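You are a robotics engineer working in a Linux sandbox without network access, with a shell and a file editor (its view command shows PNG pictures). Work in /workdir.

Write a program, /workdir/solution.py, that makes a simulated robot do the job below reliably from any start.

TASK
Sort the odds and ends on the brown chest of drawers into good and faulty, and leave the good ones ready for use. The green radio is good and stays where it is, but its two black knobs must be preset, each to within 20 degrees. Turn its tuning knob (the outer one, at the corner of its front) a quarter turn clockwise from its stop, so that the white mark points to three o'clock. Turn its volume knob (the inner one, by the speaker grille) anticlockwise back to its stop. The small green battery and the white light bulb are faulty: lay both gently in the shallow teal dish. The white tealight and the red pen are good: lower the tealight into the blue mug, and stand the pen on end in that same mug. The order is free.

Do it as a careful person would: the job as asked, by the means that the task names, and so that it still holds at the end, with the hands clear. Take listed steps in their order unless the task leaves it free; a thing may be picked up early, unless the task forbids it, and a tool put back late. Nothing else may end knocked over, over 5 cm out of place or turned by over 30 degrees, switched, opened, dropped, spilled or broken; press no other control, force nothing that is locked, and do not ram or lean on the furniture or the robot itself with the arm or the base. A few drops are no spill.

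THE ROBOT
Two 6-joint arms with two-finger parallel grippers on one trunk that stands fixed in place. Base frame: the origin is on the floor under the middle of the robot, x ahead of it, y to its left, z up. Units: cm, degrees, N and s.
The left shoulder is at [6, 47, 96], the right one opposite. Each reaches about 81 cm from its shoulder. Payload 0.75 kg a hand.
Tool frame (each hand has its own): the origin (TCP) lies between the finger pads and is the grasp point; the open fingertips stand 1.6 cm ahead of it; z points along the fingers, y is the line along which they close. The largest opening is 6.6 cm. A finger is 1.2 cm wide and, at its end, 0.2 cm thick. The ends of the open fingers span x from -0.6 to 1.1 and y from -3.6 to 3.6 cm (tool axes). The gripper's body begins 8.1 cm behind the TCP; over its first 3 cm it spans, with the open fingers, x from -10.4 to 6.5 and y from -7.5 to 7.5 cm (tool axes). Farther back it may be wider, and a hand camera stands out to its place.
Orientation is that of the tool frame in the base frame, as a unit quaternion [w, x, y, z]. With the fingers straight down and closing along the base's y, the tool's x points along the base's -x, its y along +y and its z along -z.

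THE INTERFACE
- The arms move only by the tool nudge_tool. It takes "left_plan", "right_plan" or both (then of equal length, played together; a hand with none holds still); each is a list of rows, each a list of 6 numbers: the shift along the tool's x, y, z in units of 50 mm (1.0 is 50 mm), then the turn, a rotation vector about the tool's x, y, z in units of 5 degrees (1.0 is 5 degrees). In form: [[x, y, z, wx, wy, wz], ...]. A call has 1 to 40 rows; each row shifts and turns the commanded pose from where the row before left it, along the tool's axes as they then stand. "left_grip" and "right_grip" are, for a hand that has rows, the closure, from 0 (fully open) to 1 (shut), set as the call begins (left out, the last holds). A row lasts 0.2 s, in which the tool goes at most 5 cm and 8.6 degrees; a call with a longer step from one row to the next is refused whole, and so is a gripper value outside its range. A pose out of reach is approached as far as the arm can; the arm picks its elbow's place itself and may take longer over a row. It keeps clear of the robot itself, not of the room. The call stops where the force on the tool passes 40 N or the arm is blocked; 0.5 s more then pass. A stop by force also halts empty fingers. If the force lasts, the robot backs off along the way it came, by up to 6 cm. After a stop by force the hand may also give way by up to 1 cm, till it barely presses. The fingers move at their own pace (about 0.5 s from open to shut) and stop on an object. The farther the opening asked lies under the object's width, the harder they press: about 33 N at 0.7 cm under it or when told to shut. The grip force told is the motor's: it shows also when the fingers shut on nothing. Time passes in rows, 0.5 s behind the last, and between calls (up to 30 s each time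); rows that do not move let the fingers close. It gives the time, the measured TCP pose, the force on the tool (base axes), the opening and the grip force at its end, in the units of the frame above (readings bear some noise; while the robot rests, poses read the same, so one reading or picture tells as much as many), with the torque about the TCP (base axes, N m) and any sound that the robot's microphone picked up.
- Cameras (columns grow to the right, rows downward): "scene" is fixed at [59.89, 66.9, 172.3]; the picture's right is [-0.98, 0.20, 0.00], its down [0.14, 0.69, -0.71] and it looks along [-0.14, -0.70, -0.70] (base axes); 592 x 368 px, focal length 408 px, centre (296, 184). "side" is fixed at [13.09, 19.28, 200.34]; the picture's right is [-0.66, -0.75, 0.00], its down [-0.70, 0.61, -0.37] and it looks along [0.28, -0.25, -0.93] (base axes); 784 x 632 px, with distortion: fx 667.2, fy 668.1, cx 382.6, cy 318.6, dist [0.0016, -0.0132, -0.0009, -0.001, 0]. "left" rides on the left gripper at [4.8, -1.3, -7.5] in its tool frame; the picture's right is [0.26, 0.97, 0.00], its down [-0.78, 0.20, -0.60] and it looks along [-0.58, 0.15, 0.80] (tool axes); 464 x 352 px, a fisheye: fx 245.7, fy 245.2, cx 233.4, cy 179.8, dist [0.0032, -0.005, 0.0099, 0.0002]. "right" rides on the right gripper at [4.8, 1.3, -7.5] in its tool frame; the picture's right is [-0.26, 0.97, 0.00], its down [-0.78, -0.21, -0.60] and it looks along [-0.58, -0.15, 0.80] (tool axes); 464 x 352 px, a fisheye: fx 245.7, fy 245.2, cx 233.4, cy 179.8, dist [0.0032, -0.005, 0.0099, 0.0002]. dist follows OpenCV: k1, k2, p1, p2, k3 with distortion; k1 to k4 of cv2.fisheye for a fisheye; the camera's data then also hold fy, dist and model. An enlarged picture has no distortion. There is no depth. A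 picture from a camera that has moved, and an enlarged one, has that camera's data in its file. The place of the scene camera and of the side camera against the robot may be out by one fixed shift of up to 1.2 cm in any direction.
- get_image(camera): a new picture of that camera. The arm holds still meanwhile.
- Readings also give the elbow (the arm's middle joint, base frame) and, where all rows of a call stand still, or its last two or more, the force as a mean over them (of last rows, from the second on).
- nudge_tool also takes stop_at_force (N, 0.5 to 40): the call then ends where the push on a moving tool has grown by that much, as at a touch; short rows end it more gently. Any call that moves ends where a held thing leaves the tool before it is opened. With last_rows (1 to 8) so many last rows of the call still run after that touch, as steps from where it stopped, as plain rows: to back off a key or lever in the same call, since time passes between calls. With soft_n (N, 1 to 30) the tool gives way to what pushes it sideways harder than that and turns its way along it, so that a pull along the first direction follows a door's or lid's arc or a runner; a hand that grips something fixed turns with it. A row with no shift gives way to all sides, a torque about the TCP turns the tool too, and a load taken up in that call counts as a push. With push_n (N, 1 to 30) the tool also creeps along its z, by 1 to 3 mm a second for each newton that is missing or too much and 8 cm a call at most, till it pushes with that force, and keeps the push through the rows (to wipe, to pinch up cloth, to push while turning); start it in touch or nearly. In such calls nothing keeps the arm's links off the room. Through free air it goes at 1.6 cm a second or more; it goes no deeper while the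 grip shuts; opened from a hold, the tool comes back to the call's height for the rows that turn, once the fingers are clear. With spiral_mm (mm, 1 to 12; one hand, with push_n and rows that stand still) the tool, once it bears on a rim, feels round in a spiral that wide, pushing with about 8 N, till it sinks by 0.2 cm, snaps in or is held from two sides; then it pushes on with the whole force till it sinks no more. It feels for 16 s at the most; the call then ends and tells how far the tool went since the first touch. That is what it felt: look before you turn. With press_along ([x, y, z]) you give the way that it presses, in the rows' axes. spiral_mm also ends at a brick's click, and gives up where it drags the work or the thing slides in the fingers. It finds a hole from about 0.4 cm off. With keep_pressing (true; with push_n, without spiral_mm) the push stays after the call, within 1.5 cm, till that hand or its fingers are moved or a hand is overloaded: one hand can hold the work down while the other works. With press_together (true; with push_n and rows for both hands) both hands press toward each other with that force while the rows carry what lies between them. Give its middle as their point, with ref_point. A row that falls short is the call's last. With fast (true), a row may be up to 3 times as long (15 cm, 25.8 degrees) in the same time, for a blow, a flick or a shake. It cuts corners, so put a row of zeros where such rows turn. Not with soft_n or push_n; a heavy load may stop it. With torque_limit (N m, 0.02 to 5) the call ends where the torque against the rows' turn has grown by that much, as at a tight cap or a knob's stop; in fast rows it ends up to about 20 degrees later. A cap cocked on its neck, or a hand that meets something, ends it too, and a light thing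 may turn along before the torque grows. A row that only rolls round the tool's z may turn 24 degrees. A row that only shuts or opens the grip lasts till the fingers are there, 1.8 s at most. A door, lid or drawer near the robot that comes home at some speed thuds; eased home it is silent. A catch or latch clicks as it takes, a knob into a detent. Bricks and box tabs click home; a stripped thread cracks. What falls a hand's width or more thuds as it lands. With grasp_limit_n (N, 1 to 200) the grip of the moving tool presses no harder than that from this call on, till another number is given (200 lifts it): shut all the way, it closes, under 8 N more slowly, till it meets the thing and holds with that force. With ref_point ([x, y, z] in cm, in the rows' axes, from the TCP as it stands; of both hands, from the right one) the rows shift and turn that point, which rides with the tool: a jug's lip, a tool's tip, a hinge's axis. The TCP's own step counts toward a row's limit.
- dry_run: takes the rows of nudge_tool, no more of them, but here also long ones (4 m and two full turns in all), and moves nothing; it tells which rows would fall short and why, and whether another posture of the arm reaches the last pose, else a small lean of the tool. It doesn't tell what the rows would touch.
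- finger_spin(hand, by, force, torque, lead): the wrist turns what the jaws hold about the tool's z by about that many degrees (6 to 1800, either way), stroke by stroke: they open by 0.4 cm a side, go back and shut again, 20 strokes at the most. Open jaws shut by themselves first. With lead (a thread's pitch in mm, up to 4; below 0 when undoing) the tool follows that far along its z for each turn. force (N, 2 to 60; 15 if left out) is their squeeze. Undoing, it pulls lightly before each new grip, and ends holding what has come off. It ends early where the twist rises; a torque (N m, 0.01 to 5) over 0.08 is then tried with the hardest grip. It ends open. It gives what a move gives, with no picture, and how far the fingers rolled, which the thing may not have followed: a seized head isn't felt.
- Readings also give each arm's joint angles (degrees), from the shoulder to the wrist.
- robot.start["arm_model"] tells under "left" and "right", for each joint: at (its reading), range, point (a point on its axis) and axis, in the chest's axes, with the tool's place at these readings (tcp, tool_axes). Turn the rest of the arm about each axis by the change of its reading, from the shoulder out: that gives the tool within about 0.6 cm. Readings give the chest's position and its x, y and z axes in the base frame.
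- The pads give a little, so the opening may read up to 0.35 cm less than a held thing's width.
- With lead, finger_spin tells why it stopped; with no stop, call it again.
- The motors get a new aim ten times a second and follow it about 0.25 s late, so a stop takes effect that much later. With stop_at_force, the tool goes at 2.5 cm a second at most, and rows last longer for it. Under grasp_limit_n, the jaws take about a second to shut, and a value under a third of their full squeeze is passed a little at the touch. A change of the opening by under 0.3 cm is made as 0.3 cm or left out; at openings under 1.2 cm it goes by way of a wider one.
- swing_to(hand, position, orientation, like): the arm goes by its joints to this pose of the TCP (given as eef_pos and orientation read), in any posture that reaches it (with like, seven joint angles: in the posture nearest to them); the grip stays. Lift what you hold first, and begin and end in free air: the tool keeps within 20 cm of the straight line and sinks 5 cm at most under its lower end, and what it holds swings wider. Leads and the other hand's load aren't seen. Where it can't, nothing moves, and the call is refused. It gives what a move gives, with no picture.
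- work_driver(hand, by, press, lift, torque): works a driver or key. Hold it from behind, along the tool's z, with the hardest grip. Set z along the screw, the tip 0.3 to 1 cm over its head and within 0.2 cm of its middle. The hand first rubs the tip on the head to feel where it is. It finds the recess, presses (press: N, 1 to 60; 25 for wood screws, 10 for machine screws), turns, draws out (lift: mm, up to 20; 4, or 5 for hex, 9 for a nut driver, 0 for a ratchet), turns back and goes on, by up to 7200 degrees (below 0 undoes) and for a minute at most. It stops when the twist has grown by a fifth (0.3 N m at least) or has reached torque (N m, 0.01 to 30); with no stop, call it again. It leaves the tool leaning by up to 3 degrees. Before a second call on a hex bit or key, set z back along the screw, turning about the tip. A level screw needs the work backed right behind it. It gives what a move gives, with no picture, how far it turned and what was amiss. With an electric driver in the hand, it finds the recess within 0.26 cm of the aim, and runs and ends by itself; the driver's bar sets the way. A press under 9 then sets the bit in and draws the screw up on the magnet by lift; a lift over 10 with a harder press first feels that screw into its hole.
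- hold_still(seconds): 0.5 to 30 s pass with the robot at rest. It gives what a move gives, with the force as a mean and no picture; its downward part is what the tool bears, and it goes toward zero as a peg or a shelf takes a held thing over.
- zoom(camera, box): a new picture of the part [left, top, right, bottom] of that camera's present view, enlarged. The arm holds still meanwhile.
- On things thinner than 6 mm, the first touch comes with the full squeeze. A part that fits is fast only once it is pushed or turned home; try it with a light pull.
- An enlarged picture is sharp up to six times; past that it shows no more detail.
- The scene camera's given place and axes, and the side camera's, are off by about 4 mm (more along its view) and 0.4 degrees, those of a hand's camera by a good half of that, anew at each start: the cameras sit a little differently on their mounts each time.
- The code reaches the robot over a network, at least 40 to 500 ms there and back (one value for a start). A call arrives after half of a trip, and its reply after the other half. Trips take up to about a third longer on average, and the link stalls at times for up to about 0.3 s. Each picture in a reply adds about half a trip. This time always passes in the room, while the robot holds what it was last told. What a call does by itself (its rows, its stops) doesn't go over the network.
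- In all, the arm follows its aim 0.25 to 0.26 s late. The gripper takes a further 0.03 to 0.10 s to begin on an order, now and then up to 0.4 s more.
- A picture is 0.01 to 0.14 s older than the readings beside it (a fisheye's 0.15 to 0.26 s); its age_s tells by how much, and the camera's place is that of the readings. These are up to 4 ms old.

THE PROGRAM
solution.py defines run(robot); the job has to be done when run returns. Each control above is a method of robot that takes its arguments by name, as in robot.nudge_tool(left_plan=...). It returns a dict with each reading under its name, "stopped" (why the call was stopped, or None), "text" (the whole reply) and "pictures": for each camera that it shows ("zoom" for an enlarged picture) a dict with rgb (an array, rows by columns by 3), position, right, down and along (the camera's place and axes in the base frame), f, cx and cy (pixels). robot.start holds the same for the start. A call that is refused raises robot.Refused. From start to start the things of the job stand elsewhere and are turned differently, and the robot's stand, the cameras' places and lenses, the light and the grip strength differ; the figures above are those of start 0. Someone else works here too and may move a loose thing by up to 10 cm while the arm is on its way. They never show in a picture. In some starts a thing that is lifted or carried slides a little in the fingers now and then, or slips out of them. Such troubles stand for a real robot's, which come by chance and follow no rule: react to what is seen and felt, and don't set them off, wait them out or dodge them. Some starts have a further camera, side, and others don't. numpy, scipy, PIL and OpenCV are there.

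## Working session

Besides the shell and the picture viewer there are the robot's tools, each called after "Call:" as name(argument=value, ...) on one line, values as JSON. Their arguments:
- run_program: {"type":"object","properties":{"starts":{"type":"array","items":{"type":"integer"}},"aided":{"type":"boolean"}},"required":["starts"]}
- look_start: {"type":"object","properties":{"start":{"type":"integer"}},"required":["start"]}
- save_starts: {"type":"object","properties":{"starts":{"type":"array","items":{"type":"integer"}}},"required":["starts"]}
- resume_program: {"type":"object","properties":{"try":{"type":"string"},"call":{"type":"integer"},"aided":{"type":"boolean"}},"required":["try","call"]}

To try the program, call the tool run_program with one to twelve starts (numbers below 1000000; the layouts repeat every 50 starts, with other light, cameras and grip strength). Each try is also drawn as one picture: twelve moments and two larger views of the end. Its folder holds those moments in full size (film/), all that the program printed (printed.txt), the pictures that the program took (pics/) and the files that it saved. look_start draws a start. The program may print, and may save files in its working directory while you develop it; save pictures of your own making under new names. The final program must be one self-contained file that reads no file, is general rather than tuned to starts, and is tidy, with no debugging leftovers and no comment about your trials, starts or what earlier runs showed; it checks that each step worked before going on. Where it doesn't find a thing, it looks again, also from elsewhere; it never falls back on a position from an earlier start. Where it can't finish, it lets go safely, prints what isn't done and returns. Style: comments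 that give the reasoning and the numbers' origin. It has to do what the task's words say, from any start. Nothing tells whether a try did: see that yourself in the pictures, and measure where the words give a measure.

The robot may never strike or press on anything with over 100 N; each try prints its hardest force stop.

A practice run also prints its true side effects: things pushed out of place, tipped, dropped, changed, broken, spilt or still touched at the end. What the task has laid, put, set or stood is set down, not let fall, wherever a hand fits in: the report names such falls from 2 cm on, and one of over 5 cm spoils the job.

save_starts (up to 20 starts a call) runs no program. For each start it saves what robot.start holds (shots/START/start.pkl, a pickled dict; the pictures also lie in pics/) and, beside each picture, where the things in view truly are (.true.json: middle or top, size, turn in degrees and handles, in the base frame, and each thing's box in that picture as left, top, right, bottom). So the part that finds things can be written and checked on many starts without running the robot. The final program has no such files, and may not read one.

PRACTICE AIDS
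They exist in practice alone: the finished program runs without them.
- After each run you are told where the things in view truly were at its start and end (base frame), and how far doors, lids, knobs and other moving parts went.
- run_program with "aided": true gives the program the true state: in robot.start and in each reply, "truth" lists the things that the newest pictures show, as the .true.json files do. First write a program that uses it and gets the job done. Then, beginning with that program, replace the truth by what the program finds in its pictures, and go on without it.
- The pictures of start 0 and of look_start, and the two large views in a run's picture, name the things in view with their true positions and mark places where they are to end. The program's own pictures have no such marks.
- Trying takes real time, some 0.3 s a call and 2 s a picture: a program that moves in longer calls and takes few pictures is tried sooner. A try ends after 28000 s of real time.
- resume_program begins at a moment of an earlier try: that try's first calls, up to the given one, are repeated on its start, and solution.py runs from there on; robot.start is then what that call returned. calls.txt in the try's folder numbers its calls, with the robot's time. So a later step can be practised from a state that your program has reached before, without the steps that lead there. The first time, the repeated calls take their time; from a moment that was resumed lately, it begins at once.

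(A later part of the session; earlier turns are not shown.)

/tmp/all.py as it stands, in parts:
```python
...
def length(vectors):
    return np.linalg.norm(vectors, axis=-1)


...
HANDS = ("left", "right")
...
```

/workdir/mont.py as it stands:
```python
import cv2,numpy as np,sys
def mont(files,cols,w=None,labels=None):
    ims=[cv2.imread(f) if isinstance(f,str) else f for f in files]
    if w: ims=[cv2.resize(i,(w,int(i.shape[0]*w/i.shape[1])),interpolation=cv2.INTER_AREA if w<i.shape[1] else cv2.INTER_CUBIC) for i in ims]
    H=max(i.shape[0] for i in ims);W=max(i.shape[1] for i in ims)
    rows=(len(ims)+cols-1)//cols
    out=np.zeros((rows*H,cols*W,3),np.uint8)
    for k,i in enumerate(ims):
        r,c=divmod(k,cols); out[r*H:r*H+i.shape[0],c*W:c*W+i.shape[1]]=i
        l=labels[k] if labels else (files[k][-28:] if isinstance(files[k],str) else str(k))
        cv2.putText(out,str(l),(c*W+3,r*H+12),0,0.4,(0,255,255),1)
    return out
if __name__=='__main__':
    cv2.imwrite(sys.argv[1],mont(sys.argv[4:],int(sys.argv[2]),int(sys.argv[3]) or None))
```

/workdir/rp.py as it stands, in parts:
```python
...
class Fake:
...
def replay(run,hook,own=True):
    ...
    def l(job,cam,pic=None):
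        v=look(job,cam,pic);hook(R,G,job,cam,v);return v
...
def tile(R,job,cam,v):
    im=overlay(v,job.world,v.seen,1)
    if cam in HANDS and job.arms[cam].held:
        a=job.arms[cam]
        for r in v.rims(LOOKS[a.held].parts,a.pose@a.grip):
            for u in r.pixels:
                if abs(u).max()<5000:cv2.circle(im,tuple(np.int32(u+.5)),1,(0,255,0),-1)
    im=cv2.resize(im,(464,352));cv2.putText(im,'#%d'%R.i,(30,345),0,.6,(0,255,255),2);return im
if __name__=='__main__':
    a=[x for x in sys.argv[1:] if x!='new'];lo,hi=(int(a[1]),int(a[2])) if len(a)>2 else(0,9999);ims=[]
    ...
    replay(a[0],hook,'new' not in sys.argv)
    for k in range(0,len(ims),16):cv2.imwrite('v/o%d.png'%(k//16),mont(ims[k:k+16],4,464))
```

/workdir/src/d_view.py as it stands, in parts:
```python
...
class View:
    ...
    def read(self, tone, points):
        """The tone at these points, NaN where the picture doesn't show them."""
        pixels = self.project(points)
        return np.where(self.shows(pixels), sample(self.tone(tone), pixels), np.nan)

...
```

Call:
run_program(starts=[0,2,13,18], aided=true)

```text
start 0: the program ran to its end; ended at 435 s after 169 calls; force stops 0; side effects: none; picture: runs/008_start0/film.png
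truly, at the start (base frame, cm): radio tuning knob middle [58.1, -12.9, 91.6], turned to 0.0 degrees (shut 0.0, open 270.0); radio volume knob middle [58.1, -8.2, 91.6], turned to 90.0 degrees (shut 0.0, open 270.0); aa battery middle [48.0, -8.8, 86.7], turned 43.0 degrees; teal dish middle [59.8, -36.8, 87.6], turned -151.0 degrees; light bulb middle [37.7, -42.0, 88.9], turned -11.0 degrees; tealight middle [34.6, -1.3, 86.8], turned -85.0 degrees; mug middle [59.2, 20.4, 90.7], turned -72.0 degrees; pen middle [41.9, 11.9, 86.5], turned 121.0 degrees; mug top [58.7, 22.1, 86.7], turned -72.0 degrees; coaster middle [41.0, 26.0, 86.3], turned 0.0 degrees; teaspoon middle [45.0, -63.0, 80.7], turned 10.0 degrees
truly, at the end (base frame, cm): radio tuning knob middle [58.0, -12.9, 91.6], turned to 89.9 degrees (shut 0.0, open 270.0); radio volume knob middle [58.0, -8.2, 91.6], turned to 0.0 degrees (shut 0.0, open 270.0); aa battery middle [59.2, -40.2, 87.3], turned 0.0 degrees; teal dish middle [59.8, -36.8, 87.6], turned -151.0 degrees; light bulb middle [59.1, -36.3, 89.5], turned 28.0 degrees; tealight middle [59.5, 21.4, 87.5], turned -37.0 degrees; mug middle [59.2, 20.4, 90.7], turned -72.0 degrees; pen middle [59.5, 21.7, 92.7], turned -51.0 degrees; mug top [58.7, 22.1, 86.7], turned -72.0 degrees; coaster middle [41.0, 26.0, 86.3], turned 0.0 degrees; teaspoon middle [45.0, -63.0, 80.7], turned 10.0 degrees
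truly, parts that move: radio tuning knob turns from 0 (shut) to 270 (open) degrees: 0 at the start, 0 to 89.9 on the way, 89.9 at the end; radio volume knob turns from 0 (shut) to 270 (open) degrees: 90 at the start, -0 to 91.4 on the way, 0 at the end; top chest drawer slides from 0 (shut) to 333 (open) mm: 0 at the start, 0 to 0 on the way, 0 at the end; second chest drawer slides from 0 (shut) to 333 (open) mm: 0 at the start, 0 to 0 on the way, 0 at the end; dial turns from 0 (shut) to 355 (open) degrees: 0 at the start, 0 to 0 on the way, 0 at the end
RING [ 0.7 -0.8  0. ] 21.320149739583332
AREA 2.0900000000000003
All done.
 170 calls, cpu 22

start 2: the program ran to its end; ended at 401 s after 178 calls; force stops 0; side effects: none; picture: runs/008_start2/film.png
truly, at the start (base frame, cm): radio tuning knob middle [58.1, -2.9, 91.6], turned to 0.0 degrees (shut 0.0, open 270.0); radio volume knob middle [58.1, 1.8, 91.6], turned to 90.0 degrees (shut 0.0, open 270.0); aa battery middle [38.3, 0.5, 86.7], turned -168.0 degrees; teal dish middle [61.2, -26.4, 87.6], turned 70.0 degrees; light bulb middle [37.5, -20.4, 88.9], turned 169.0 degrees; tealight middle [40.2, 15.2, 86.8], turned -44.0 degrees; mug middle [64.9, 30.3, 90.7], turned -37.0 degrees; pen middle [44.3, 23.6, 86.5], turned 166.0 degrees; mug top [63.5, 31.4, 86.7], turned -37.0 degrees; coaster middle [41.0, 36.0, 86.3], turned 0.0 degrees; teaspoon middle [45.0, -53.0, 80.7], turned 10.0 degrees; radio middle [63.2, 7.0, 95.6], turned -90.0 degrees
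truly, at the end (base frame, cm): radio tuning knob middle [58.3, -3.1, 91.6], turned to 90.0 degrees (shut 0.0, open 270.0); radio volume knob middle [58.2, 1.6, 91.6], turned to 0.0 degrees (shut 0.0, open 270.0); aa battery middle [60.2, -28.8, 87.3], turned 150.0 degrees; teal dish middle [61.2, -26.4, 87.6], turned 70.0 degrees; light bulb middle [62.5, -25.4, 89.5], turned 132.0 degrees; tealight middle [64.1, 31.1, 87.5], turned -58.0 degrees; mug middle [64.9, 30.3, 90.7], turned -37.0 degrees; pen middle [64.1, 30.5, 92.7], turned -14.0 degrees; mug top [63.5, 31.4, 86.7], turned -37.0 degrees; coaster middle [41.0, 36.0, 86.3], turned 0.0 degrees; teaspoon middle [45.0, -53.0, 80.7], turned 10.0 degrees
truly, parts that move: radio tuning knob turns from 0 (shut) to 270 (open) degrees: 0 at the start, 0 to 91.9 on the way, 90 at the end; radio volume knob turns from 0 (shut) to 270 (open) degrees: 90 at the start, -0 to 90.1 on the way, 0 at the end; top chest drawer slides from 0 (shut) to 333 (open) mm: 0 at the start, 0 to 0 on the way, 0 at the end; dial turns from 0 (shut) to 355 (open) degrees: 0 at the start, 0 to 0 on the way, 0 at the end; second chest drawer slides from 0 (shut) to 333 (open) mm: 0 at the start, 0 to 0 on the way, 0 at the end
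RING [ 0.6 -0.3  0. ] 25.0
AREA 2.6600000000000006
All done.
 179 calls, cpu 25

start 13: the program ran to its end; ended at 396 s after 177 calls; force stops 0; side effects: none; picture: runs/008_start13/film.png
truly, at the start (base frame, cm): radio tuning knob middle [53.1, -7.9, 91.6], turned to 0.0 degrees (shut 0.0, open 270.0); radio volume knob middle [53.1, -3.2, 91.6], turned to 90.0 degrees (shut 0.0, open 270.0); aa battery middle [36.9, -22.4, 86.7], turned 71.0 degrees; teal dish middle [57.7, -30.4, 87.6], turned 137.0 degrees; light bulb middle [32.0, -35.8, 88.9], turned -12.0 degrees; tealight middle [33.3, 2.6, 86.8], turned -82.0 degrees; mug middle [39.2, 15.8, 90.7], turned 5.0 degrees; pen middle [44.6, 4.2, 86.5], turned -130.0 degrees; mug top [37.4, 15.6, 86.7], turned 5.0 degrees; coaster middle [36.0, 31.0, 86.3], turned 0.0 degrees; radio middle [58.2, 2.0, 95.6], turned -90.0 degrees
truly, at the end (base frame, cm): radio tuning knob middle [53.1, -7.9, 91.6], turned to 89.9 degrees (shut 0.0, open 270.0); radio volume knob middle [53.1, -3.2, 91.6], turned to 0.0 degrees (shut 0.0, open 270.0); aa battery middle [56.8, -33.5, 87.3], turned -1.0 degrees; teal dish middle [57.7, -30.4, 87.6], turned 137.0 degrees; light bulb middle [57.3, -29.8, 89.5], turned 14.0 degrees; tealight middle [46.2, 16.0, 87.5], turned -83.0 degrees; mug middle [48.1, 16.0, 90.7], turned 4.0 degrees; pen middle [45.8, 14.3, 92.7], turned -162.0 degrees; mug top [46.3, 15.9, 86.7], turned 4.0 degrees; coaster middle [36.0, 31.0, 86.3], turned 0.0 degrees; teaspoon middle [40.0, -58.0, 80.7], turned 10.0 degrees
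truly, parts that move: radio tuning knob turns from 0 (shut) to 270 (open) degrees: 0 at the start, 0 to 89.9 on the way, 89.9 at the end; radio volume knob turns from 0 (shut) to 270 (open) degrees: 90 at the start, -0 to 91.6 on the way, 0 at the end; top chest drawer slides from 0 (shut) to 333 (open) mm: 0 at the start, 0 to 0 on the way, 0 at the end; dial turns from 0 (shut) to 355 (open) degrees: 0 at the start, 0 to 0 on the way, 0 at the end; second chest drawer slides from 0 (shut) to 333 (open) mm: 0 at the start, 0 to 0 on the way, 0 at the end
RING [1.33226763e-15 2.00000000e-01 0.00000000e+00] 23.771575927734375
Trouble: the mug isn't where it was.
AREA 1.7100000000000004
All done.
 178 calls, cpu 26

start 18: the program ran to its end; ended at 402 s after 183 calls; force stops 0; side effects: none; picture: runs/008_start18/film.png
truly, at the start (base frame, cm): radio tuning knob middle [58.1, -12.9, 91.6], turned to 0.0 degrees (shut 0.0, open 270.0); radio volume knob middle [58.1, -8.2, 91.6], turned to 90.0 degrees (shut 0.0, open 270.0); aa battery middle [39.2, -13.0, 86.7], turned 62.0 degrees; teal dish middle [61.5, -37.0, 87.6], turned -105.0 degrees; light bulb middle [36.2, -26.9, 88.9], turned -109.0 degrees; tealight middle [44.5, 11.1, 86.8], turned -54.0 degrees; mug middle [63.8, 18.8, 90.7], turned -132.0 degrees; pen middle [44.6, -4.5, 86.5], turned -90.0 degrees; mug top [65.0, 20.1, 86.7], turned -132.0 degrees; coaster middle [41.0, 26.0, 86.3], turned 0.0 degrees; radio middle [63.2, -3.0, 95.6], turned -90.0 degrees
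truly, at the end (base frame, cm): radio tuning knob middle [58.3, -12.8, 91.6], turned to 90.1 degrees (shut 0.0, open 270.0); radio volume knob middle [58.3, -8.1, 91.6], turned to 0.6 degrees (shut 0.0, open 270.0); aa battery middle [58.5, -36.2, 87.3], turned 59.0 degrees; teal dish middle [61.5, -37.0, 87.6], turned -105.0 degrees; light bulb middle [62.4, -36.9, 89.5], turned -91.0 degrees; tealight middle [65.7, 19.7, 87.5], turned 1.0 degrees; mug middle [63.8, 18.8, 90.7], turned -132.0 degrees; pen middle [65.3, 19.4, 92.5], turned 125.0 degrees; mug top [65.0, 20.1, 86.7], turned -132.0 degrees; coaster middle [41.0, 26.0, 86.3], turned 0.0 degrees; teaspoon middle [45.0, -63.0, 80.7], turned 10.0 degrees
truly, parts that move: radio tuning knob turns from 0 (shut) to 270 (open) degrees: 0 at the start, 0 to 90.3 on the way, 90.1 at the end; radio volume knob turns from 0 (shut) to 270 (open) degrees: 90 at the start, 0.6 to 92 on the way, 0.6 at the end; top chest drawer slides from 0 (shut) to 333 (open) mm: 0 at the start, 0 to 0 on the way, 0 at the end; second chest drawer slides from 0 (shut) to 333 (open) mm: 0 at the start, 0 to 0 on the way, 0 at the end; dial turns from 0 (shut) to 355 (open) degrees: 0 at the start, 0 to 0 on the way, 0 at the end
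RING [ 0.5 -0.3  0. ] 20.724443223741318
AREA 3.940000000000001
All done.
 184 calls, cpu 28
```

```bash
cd /workdir && cat runs/008_start13/debug.txt | tr '\n' ';'; echo; cat > mv.py <<'E'
# when did things move (truth), and where was the hand
exec(open('dev.py').read())
for run in sys.argv[1:]:
    d=glob.glob(f'runs/{run}*')[0];L=pickle.load(open(d+'/log.pkl','rb'));last={};out=[];P={}
    for i,(n,a,r) in enumerate(L):
        if isinstance(r,str):out.append(f'{i} REFUSED {r[:80]}');continue
        for h in HANDS:
            if h+'_eef_pos' in r:P[h]=(np.array(r[h+'_eef_pos']),r[h+'_grasp_force'])
        heard=[l for l in r.get('text','').split('\n') if l.startswith('heard')]
        if heard and 'click' not in heard[0] or r.get('stopped'):out.append(f'{i} {heard} {r.get("stopped")}')
        for t in r.get('truth',[]):
            if 'centre' not in t or 'moves' in t or t['name'] in('radio cord',):continue
            c=np.array(t['centre']);nm=t['name']
            if nm in last and length(c-last[nm][0])>.35:
                near=min(HANDS,key=lambda h:length(P[h][0]-last[nm][0]))
                if not(max(P[h][1] for h in HANDS)>5 and nm in('aa battery','light bulb','tealight','pen') and min(length(P[h][0]-c) for h in HANDS)<6):
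                    out.append(f'{last[nm][1]}-{i} {nm} {last[nm][0]}+{(c-last[nm][0]).round(1)} tilt {t.get("tilt")} hand {P[near][0].round()}')
            last[nm]=(c,i)
    print(d,*out,sep='\n  ')
E
python3 mv.py 008_start13 008_start0 008_start2 008_start18 | sed 's/  */ /g'; python3 rp.py 008_start13 75 125 | cut -c1-150
```

```text
#18 transfer ['battery'];#18 pick ['battery'];#28 set_down ['right'];#33 release ['right', 'dish'];#36 transfer ['bulb'];#36 pick ['bulb'];#46 set_down ['right'];#54 release ['right', 'dish'];#57 transfer ['tealight'];#57 pick ['tealight'];#68 set_down ['left'];#80 release ['left', 'mug'];#82 seen_in_mug ['tealight'];RING [1.33226763e-15 2.00000000e-01 0.00000000e+00] 23.771575927734375;#84 transfer ['pen'];#86 pick ['pen'];#97 set_down ['right'];Trouble: the mug isn't where it was.;#101 recover [];#102 transfer ['pen'];#102 set_down ['right'];#114 release ['right', 'mug'];#116 seen_in_mug ['pen'];AREA 1.7100000000000004;#120 preset_knobs [];#122 stroke ['tuning', 52.0];#138 stroke ['tuning', 38.55371851410399];#151 stroke ['volume', -52.0];#164 stroke ['volume', -38.365296992957525];All done.;
runs/008_start13
 57-58 mug [39.2 15.8 90.7]+[8.8 0.2 0. ] tilt 0 hand [34. 3. 94.]
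 79-80 tealight [46.3 16.1 94. ]+[ 0. -0.1 -6.5] tilt 0 hand [47. 16. 95.]
 113-114 pen [47.6 15.5 93.7]+[-1.9 -1.2 -1. ] tilt 113 hand [45. 15. 98.]
runs/008_start0
 83-84 tealight [59. 21.7 94. ]+[ 0.5 -0.3 -6.5] tilt 0 hand [59. 22. 95.]
 107-108 pen [58.3 22.4 93.8]+[ 0.4 -0.4 -0.3] tilt 83 hand [58. 21. 98.]
 108-109 pen [58.7 22. 93.5]+[ 0.8 -0.3 -0.8] tilt 82 hand [ 53. 17. 102.]
runs/008_start2
 34-35 aa battery [ 60. -29.2 87.3]+[0.2 0.4 0. ] tilt 6 hand [ 60. -29. 88.]
 83-84 tealight [64.1 31.1 93.8]+[ 0. 0. -6.3] tilt 0 hand [64. 31. 95.]
 111-112 pen [62.7 31.3 93.7]+[ 1.4 -0.8 -1. ] tilt 69 hand [63. 32. 97.]
runs/008_start18
 97-98 tealight [65.6 19.8 93.9]+[-0.1 0. -6.4] tilt 0 hand [66. 20. 95.]
 120-121 pen [64.6 20.7 93.7]+[ 0.7 -1.3 -1.2] tilt 60 hand [64. 20. 98.]
77 le coas -0.3 -0.1 | mug -0.3 -0.1 | pen -0.2 -0.1 
83 le dish -0.3 -0.1 | mug -0.3 -0.3 | pen -0.2 -0.1 MISS radio
RING [0.  0.2 0. ] 23.771575927734375
85 sc batt 0.4 -0.1 | bulb -0.2 -0.1 | coas -0.2 -0.1 | dish -0.3 -0.1 | mug -0.3 -0.3 | pen -0.2 -0.1 | radi -0.2 -0.1 
87 ri pen -0.2 -0.2 | radi -0.2 -0.1 
90 ri pen -0.2 -0.2 | radi -0.2 -0.1 
96 ri coas -0.7 3.0 
98 ri  
99 sc batt 0.4 -0.1 | bulb -0.2 -0.1 | dish -0.3 -0.1 | radi -0.2 -0.1 
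100 si batt 0.4 -0.1 | bulb -0.2 -0.1 | coas -0.3 -0.0 | dish -0.3 -0.1 | radi -0.2 -0.1 
Trouble: the mug isn't where it was.
104 ri  
105 sc batt 0.4 -0.1 | bulb -0.2 -0.1 | dish -0.3 -0.1 | mug -0.3 -0.2 | radi -0.2 -0.1 
111 ri coas -0.3 -0.0 
119 le coas -0.3 -0.1 | mug -0.3 -0.2 
AREA 1.7100000000000004
121 le dish -0.3 -0.1 | mug -0.3 -0.1 | radi -0.2 -0.1 
125 ri radi -0.1 -0.1 
```

```bash
cd /workdir && cat > rs.py <<'E'
# tiles of looks within named steps: python3 rs.py 'pattern' RUN...
exec(open('rp.py').read().split("if __name__")[0])
ims=[];cond=sys.argv[1]
def hook(R,G,job,cam,v):
    held=job.busy.held if job.busy else None;w=job.world;i=R.i
    if eval(cond):ims.append(tile(R,job,cam,v))
for r in sys.argv[2:]:
    if r!='new':replay(r,hook,'new' not in sys.argv)
print(len(ims))
for k in range(0,len(ims),16):cv2.imwrite('v/o%d.png'%(k//16),mont(ims[k:k+16],4,464))
E
python3 rs.py 'held=="pen" and cam in HANDS' 007_start4 008_start0 008_start2 008_start13 008_start18 | tail -1; python3 mv.py 007_start4 | sed 's/  */ /g'
```

```text
16
runs/007_start4
 32-33 aa battery [ 59.8 -31.6 87.7]+[ 0.1 -0.2 -0.4] tilt 1 hand [ 59. -32. 89.]
 152-153 radio [63.6 2.2 95.6]+[-0.4 0. 0.1] tilt 1 hand [58. -3. 94.]
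 177-178 tealight [60.1 20.2 93.7]+[-0.2 0.1 -6.1] tilt 0 hand [60. 20. 95.]
 203-204 pen [59.2 21.7 93.7]+[ 1.2 -1.2 -1.2] tilt 56 hand [59. 22. 99.]
```

View /workdir/v/o0.png

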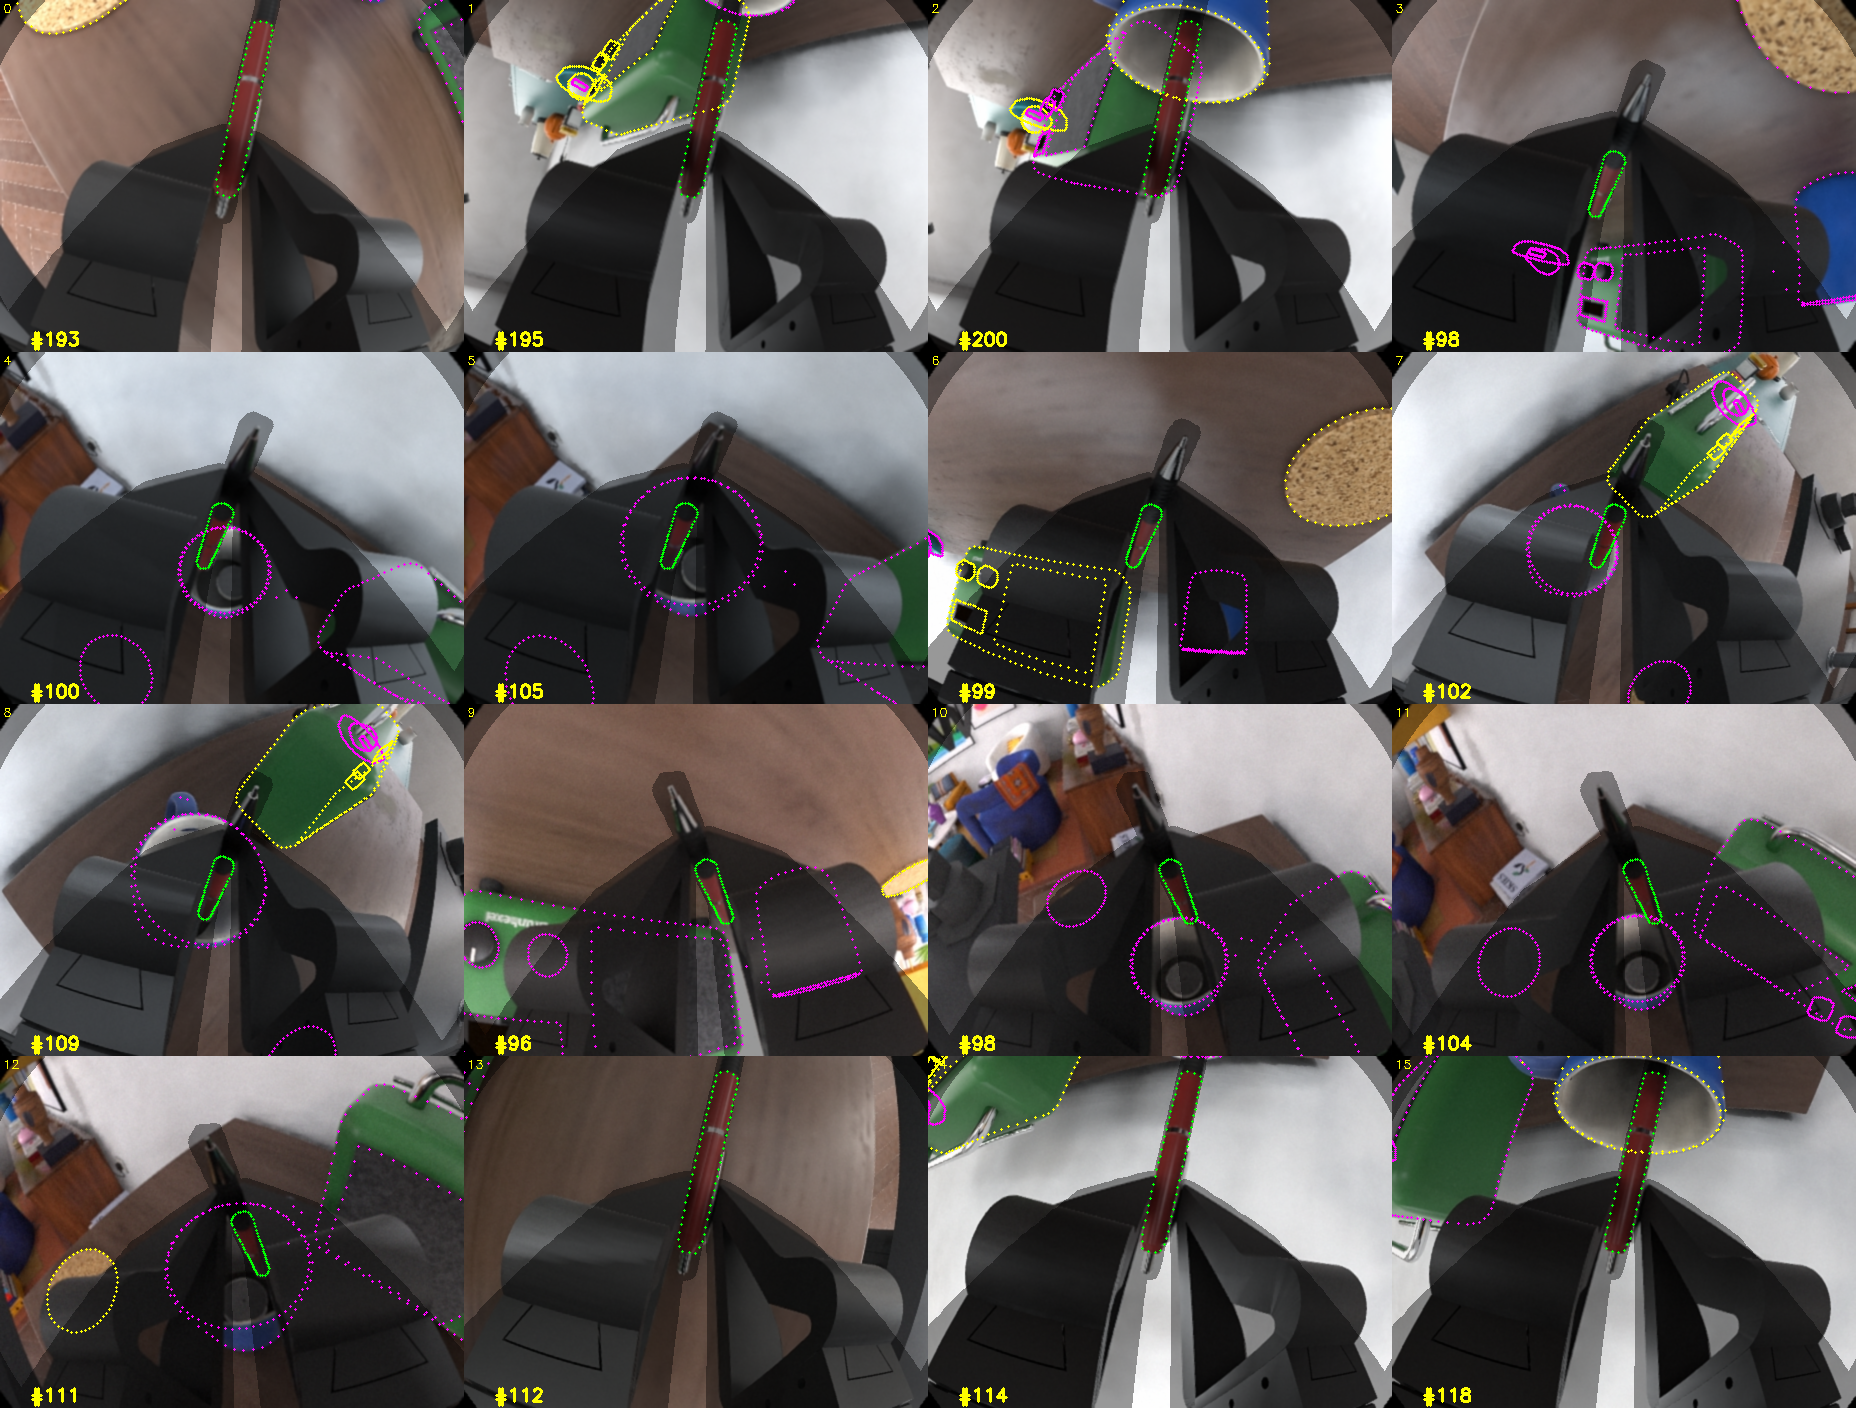

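```bash
cd /workdir && ls && wc -l src/*.py && cat mk.sh && cat src/a_head.py src/b_things.py
```

```text
__pycache__
base0.py
dev.py
dump.py
e2.py
e2b.py
e3.py
fit0.py
kin0.py
kin1.py
lagfit.py
mk.sh
mont.py
mv.py
pics
pnp.py
poseerr.pkl
rc.py
rk.py
rp.py
rs.py
runs
shots
solution.py
src
start0
t1.py
t2.py
t3.py
t4.py
t5.py
t6.py
tp1.py
tp2.py
tune.py
tunef.py
tv1.py
tv2.py
tv3.py
tv4.py
tv5.py
tv6.py
tv7.py
tv8.py
util.py
v
zdev.py
  121 src/a_head.py
   97 src/b_things.py
  111 src/c_kin.py
  228 src/d_view.py
  286 src/e_world.py
  162 src/f_arm.py
  285 src/g_plan.py
  314 src/h_job.py
 1604 total
#!/bin/bash
cd /workdir; cat src/*.py > solution.py; [ "$1" = final ] || cat zdev.py >> solution.py; python3 -m py_compile solution.py && wc -l solution.py
"""Sort the odds and ends on the chest of drawers and preset the radio's knobs.

Things are found by their colour and measured by fitting their outlines. One
Kalman filter holds their places together with the errors of the arms' readings
and of the cameras, so every picture also calibrates the robot. Grasps and
routes are searched against simple solids of the things and of the hand. Each
step is checked by sight or by the grip's opening and repeated if it failed.

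Units are cm, degrees and N; poses are 4 x 4 matrices in the base frame.
"""
from collections import namedtuple
from itertools import product

import cv2
import numpy as np

# -------------------------------------------------------------------- geometry

UP = np.array([0.0, 0.0, 1.0])
DOWN = np.diag([-1.0, 1.0, -1.0])   # tool axes with the fingers straight down


def rot(vector):
    """Rotation matrix of a rotation vector."""
    return cv2.Rodrigues(np.radians(np.asarray(vector, float)))[0]


def rotvec(matrix):
    return np.degrees(cv2.Rodrigues(np.ascontiguousarray(matrix))[0][:, 0])


def rot_x(angle):
    return rot([angle, 0, 0])


def rot_y(angle):
    return rot([0, angle, 0])


def rot_z(angle):
    return rot([0, 0, angle])


def heading(angle):
    return rot_z(angle)[:, 0]


def bearing(vector):
    return np.degrees(np.arctan2(vector[1], vector[0]))


def wrap(angle):
    return (angle + 180.0) % 360.0 - 180.0


def length(vectors):
    return np.linalg.norm(vectors, axis=-1)


def unit(vectors):
    return vectors / (length(vectors)[..., None] + 1e-9)


def frame(position, axes=np.eye(3)):
    pose = np.eye(4)
    pose[:3, :3], pose[:3, 3] = axes, position
    return pose


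def origin(pose):
    return pose[:3, 3]


def invert(pose):
    return frame(-origin(pose) @ pose[:3, :3], pose[:3, :3].T)


def apply(pose, points):
    return np.asarray(points) @ pose[:3, :3].T + origin(pose)


def shifted(pose, shift):
    return frame(origin(pose) + shift, pose[:3, :3])


def nudged(pose, change):
    """The pose shifted by change[:3] and turned about its origin by change[3:]."""
    return frame(origin(pose) + change[:3], rot(change[3:]) @ pose[:3, :3])


def difference(pose, base):
    """The change that nudges base into pose."""
    return np.concatenate([origin(pose) - origin(base), rotvec(pose[:3, :3] @ base[:3, :3].T)])


def line(start, end, step=1.0):
    """Poses from start to end, at most step cm and 3 * step degrees apart."""
    change = difference(end, start)
    count = 1 + int(max(length(change[:3]), length(change[3:]) / 3) / step)
    return [nudged(start, change * (k + 1) / count) for k in range(count)]


def block(xs, ys, zs):
    return np.array(list(product(xs, ys, zs)), float)


def lathe(axis, profile, centre=(0, 0, 0), count=48):
    """Points on a solid of revolution; profile lists (place along the axis, radius)."""
    axis = np.array(axis, float)
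    across = unit(np.cross(axis, [0.1, 0.9, 0.4]))
    angles = np.linspace(0, 2 * np.pi, count, endpoint=False)[:, None]
    ring = np.cos(angles) * across + np.sin(angles) * np.cross(axis, across)
    return np.concatenate([centre + axis * s + ring * r for s, r in profile])


def arc(radius, first, last, count):
    """Profile of a ball between two latitudes."""
    angles = np.radians(np.linspace(first, last, count))
    return list(zip(radius * np.sin(angles), radius * np.cos(angles)))


# ------------------------------------------------------------------ the things
# Sizes were measured by fitting outlines to the hand cameras' pictures. A
# thing's origin lies on what it stands on, its x axis along its length.

TABLE = 86.0                            # height of the chest's top
TEALIGHT_R, TEALIGHT_H = 1.88, 1.5
BATTERY_R = 0.7
PEN_R, PEN_TIP, PEN_BUTTON = 0.5, 9.25, -4.95   # ends, from the red barrel's middle
GLOBE_R, BULB_MIDDLE = 2.9, -2.3        # the bulb's origin is under its globe
BULB_AXIS = rot_y(-13)[:, 0]            # it rests on its cap, 13 degrees off level
MUG_R, MUG_BORE, MUG_FLAT, MUG_H, MUG_FLOOR = 3.95, 3.5, 3.2, 9.5, 0.7
DISH_R, DISH_FLAT, DISH_H, DISH_FLOOR = 7.2, 5.8, 3.1, 0.8
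KNOB_R, KNOB_LENGTH, MARK_HEIGHT = 1.28, 1.45, 1.82
# The radio's origin is under the middle of its front; its x axis points into it.
KNOBS = {"tuning": np.array([0, -9.9, 5.6]), "volume": np.array([0, -5.2, 5.6])}

# parts: convex pieces as (points, the tone that sets them off, outline samples);
# level, area: height and size (cm2) of the thing's patch of colour;
# turns: the headings to try for it (None: the long axis of that patch);
# match: share of its outline that must lie on edges for it to count as found.
Look = namedtuple("Look", "parts level area turns match")

RADIO_BODY = (block((1.7, 6.7), (-11.07, 11.07), (2.95, 13.57))[:, None]
              + lathe(UP, arc(1.8, -90, 90, 7), count=12)).reshape(-1, 3)
RADIO_PARTS = [(RADIO_BODY, "green", 90),
               (block([-0.1], (-10.88, -4.28), (9.94, 13.05)), "black", 40),    # display
               (block([-0.1], (-1.97, 11.09), (2.95, 13.55)), "black", 50)]       # grille
RADIO_PARTS += [(lathe([-1, 0, 0], [(0, KNOB_R), (KNOB_LENGTH, KNOB_R)], pivot), "black", 36)
                for pivot in KNOBS.values()]
BULB_PROFILE = [(-5.13, 1.5), (-1.16, 2.92), (3.02, 0)] + arc(GLOBE_R, -10, 75, 10)

# Big things come first: they fix the camera's pose for the small ones.
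LOOKS = {
    "radio": Look(RADIO_PARTS, 9.0, 330, (-12, 0, 12), 0.66),
    "dish": Look([(lathe(UP, [(0, 5.2), (1, 6.6), (2.9, DISH_R)]), "teal", 80)],
                 2.2, 170, [0], 0.7),
    "mug": Look([(lathe(UP, [(0, 3.45), (1, 3.72), (9.3, 4.05)]), "blue", 50),
                 (lathe(UP, [(MUG_H, 3.86)]), "white", 60)], 5.0, 35, [0], 0.64),
    "coaster": Look([(lathe(UP, [(0, 4.96), (0.6, 4.96)]), "cork", 50)], 0.5, 80, [0], 0.8),
    "bulb": Look([(lathe(BULB_AXIS, BULB_PROFILE, UP * GLOBE_R), "white", 60)],
                 2.7, 42, range(0, 360, 30), 0.76),
    "tealight": Look([(lathe(UP, [(TEALIGHT_H, TEALIGHT_R)]), "white", 40)],
                     TEALIGHT_H, 11, [0], 0.88),
    "pen": Look([(lathe([1, 0, 0], [(-4, 0.35), (-3.5, PEN_R), (4, PEN_R)], UP * PEN_R),
                  "red", 60)], PEN_R, 8, None, 0.76),
    "battery": Look([(lathe([1, 0, 0], [(-1.95, BATTERY_R), (1.95, BATTERY_R)], UP * BATTERY_R),
                      "green", 40)], BATTERY_R, 6, None, 0.68),
}

# Solids to keep clear of: a box between two corners, padded all round. A
# "round" one is given in (radius, 0, height), which makes it a disc or a ring.
Solid = namedtuple("Solid", "low high pad round", defaults=(0.0, False))

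SOLIDS = {
    "radio": [Solid((1.5, -11.4, 1.5), (7.1, 11.4, 13.9), 1.5),
              Solid((3.3, -10, 15), (7.5, 10, 19.2))],              # handle and aerial
    "dish": [Solid((6.7, 0, 0), (DISH_R, 0, DISH_H), round=True)],
    "mug": [Solid((MUG_BORE, 0, 0), (MUG_R, 0, MUG_H), round=True),
            Solid((4.4, -0.3, 2.2), (7.2, 0.3, 8.3), 0.5)],         # handle
    "coaster": [Solid((0, 0, 0), (5, 0, 0.6), round=True)],
    "bulb": [Solid((-0.8, 0, GLOBE_R), (0, 0, GLOBE_R), GLOBE_R),
             Solid((-6, 0, 1.4), (-3, 0, 1.9), 1.6)],
    "tealight": [Solid((0, 0, 0), (TEALIGHT_R, 0, TEALIGHT_H), round=True)],
    "pen": [Solid((PEN_BUTTON + PEN_R, 0, PEN_R), (PEN_TIP - PEN_R, 0, PEN_R), PEN_R)],
    "battery": [Solid((-2.3, 0, BATTERY_R), (2.3, 0, BATTERY_R), BATTERY_R)],
}
WALL = Solid((16, -200, -100), (50, 200, 200))      # behind the radio, in its frame
# The lower cabinet to the right of the chest, with a lid over what stands on it.
NEXT_DOOR = Solid((-8, -200, -100), (50, -58, 18))
PEN_IN_MUG = Solid((0, 0, MUG_H), (6, 0, 14.5), round=True)     # whichever way it leans

# A point on the axis of each thing that gets carried, and that axis.
AXES = {"battery": (UP * BATTERY_R, heading(0)), "bulb": (UP * GLOBE_R, BULB_AXIS),
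        "tealight": (UP, UP), "pen": (UP * PEN_R, heading(0))}
# Points on its surface.
SKINS = {
    "battery": lathe([1, 0, 0], [(s, BATTERY_R) for s in (-2.9, -1, 1, 2.9)], UP * BATTERY_R, 6),
    "bulb": lathe(BULB_AXIS, [(-7.3, 1.2), (-5.1, 1.5), (-3.2, 2.2)] + arc(GLOBE_R, -25, 80, 5),
                  UP * GLOBE_R, 10),
    "tealight": lathe(UP, [(0, TEALIGHT_R), (TEALIGHT_H, TEALIGHT_R)], count=10),
    "pen": lathe([1, 0, 0], [(s, 0.4) for s in np.linspace(PEN_BUTTON, PEN_TIP, 15)], UP * PEN_R, 4),
}


def solid_distance(solids, pose, points):
    """Distance of each point from the solids at that pose; below 0 inside."""
    local = (points - origin(pose)) @ pose[:3, :3]
    nearest = np.full(local.shape[:-1], np.inf)
    for solid in solids:
        at = local
        if solid.round:
            at = local * [0, 0, 1] + length(local[..., :2])[..., None] * [1, 0, 0]
        beyond = np.maximum(solid.low - at, at - solid.high)
        nearest = np.minimum(nearest, length(np.maximum(beyond, 0)) - solid.pad)
    return nearest
```

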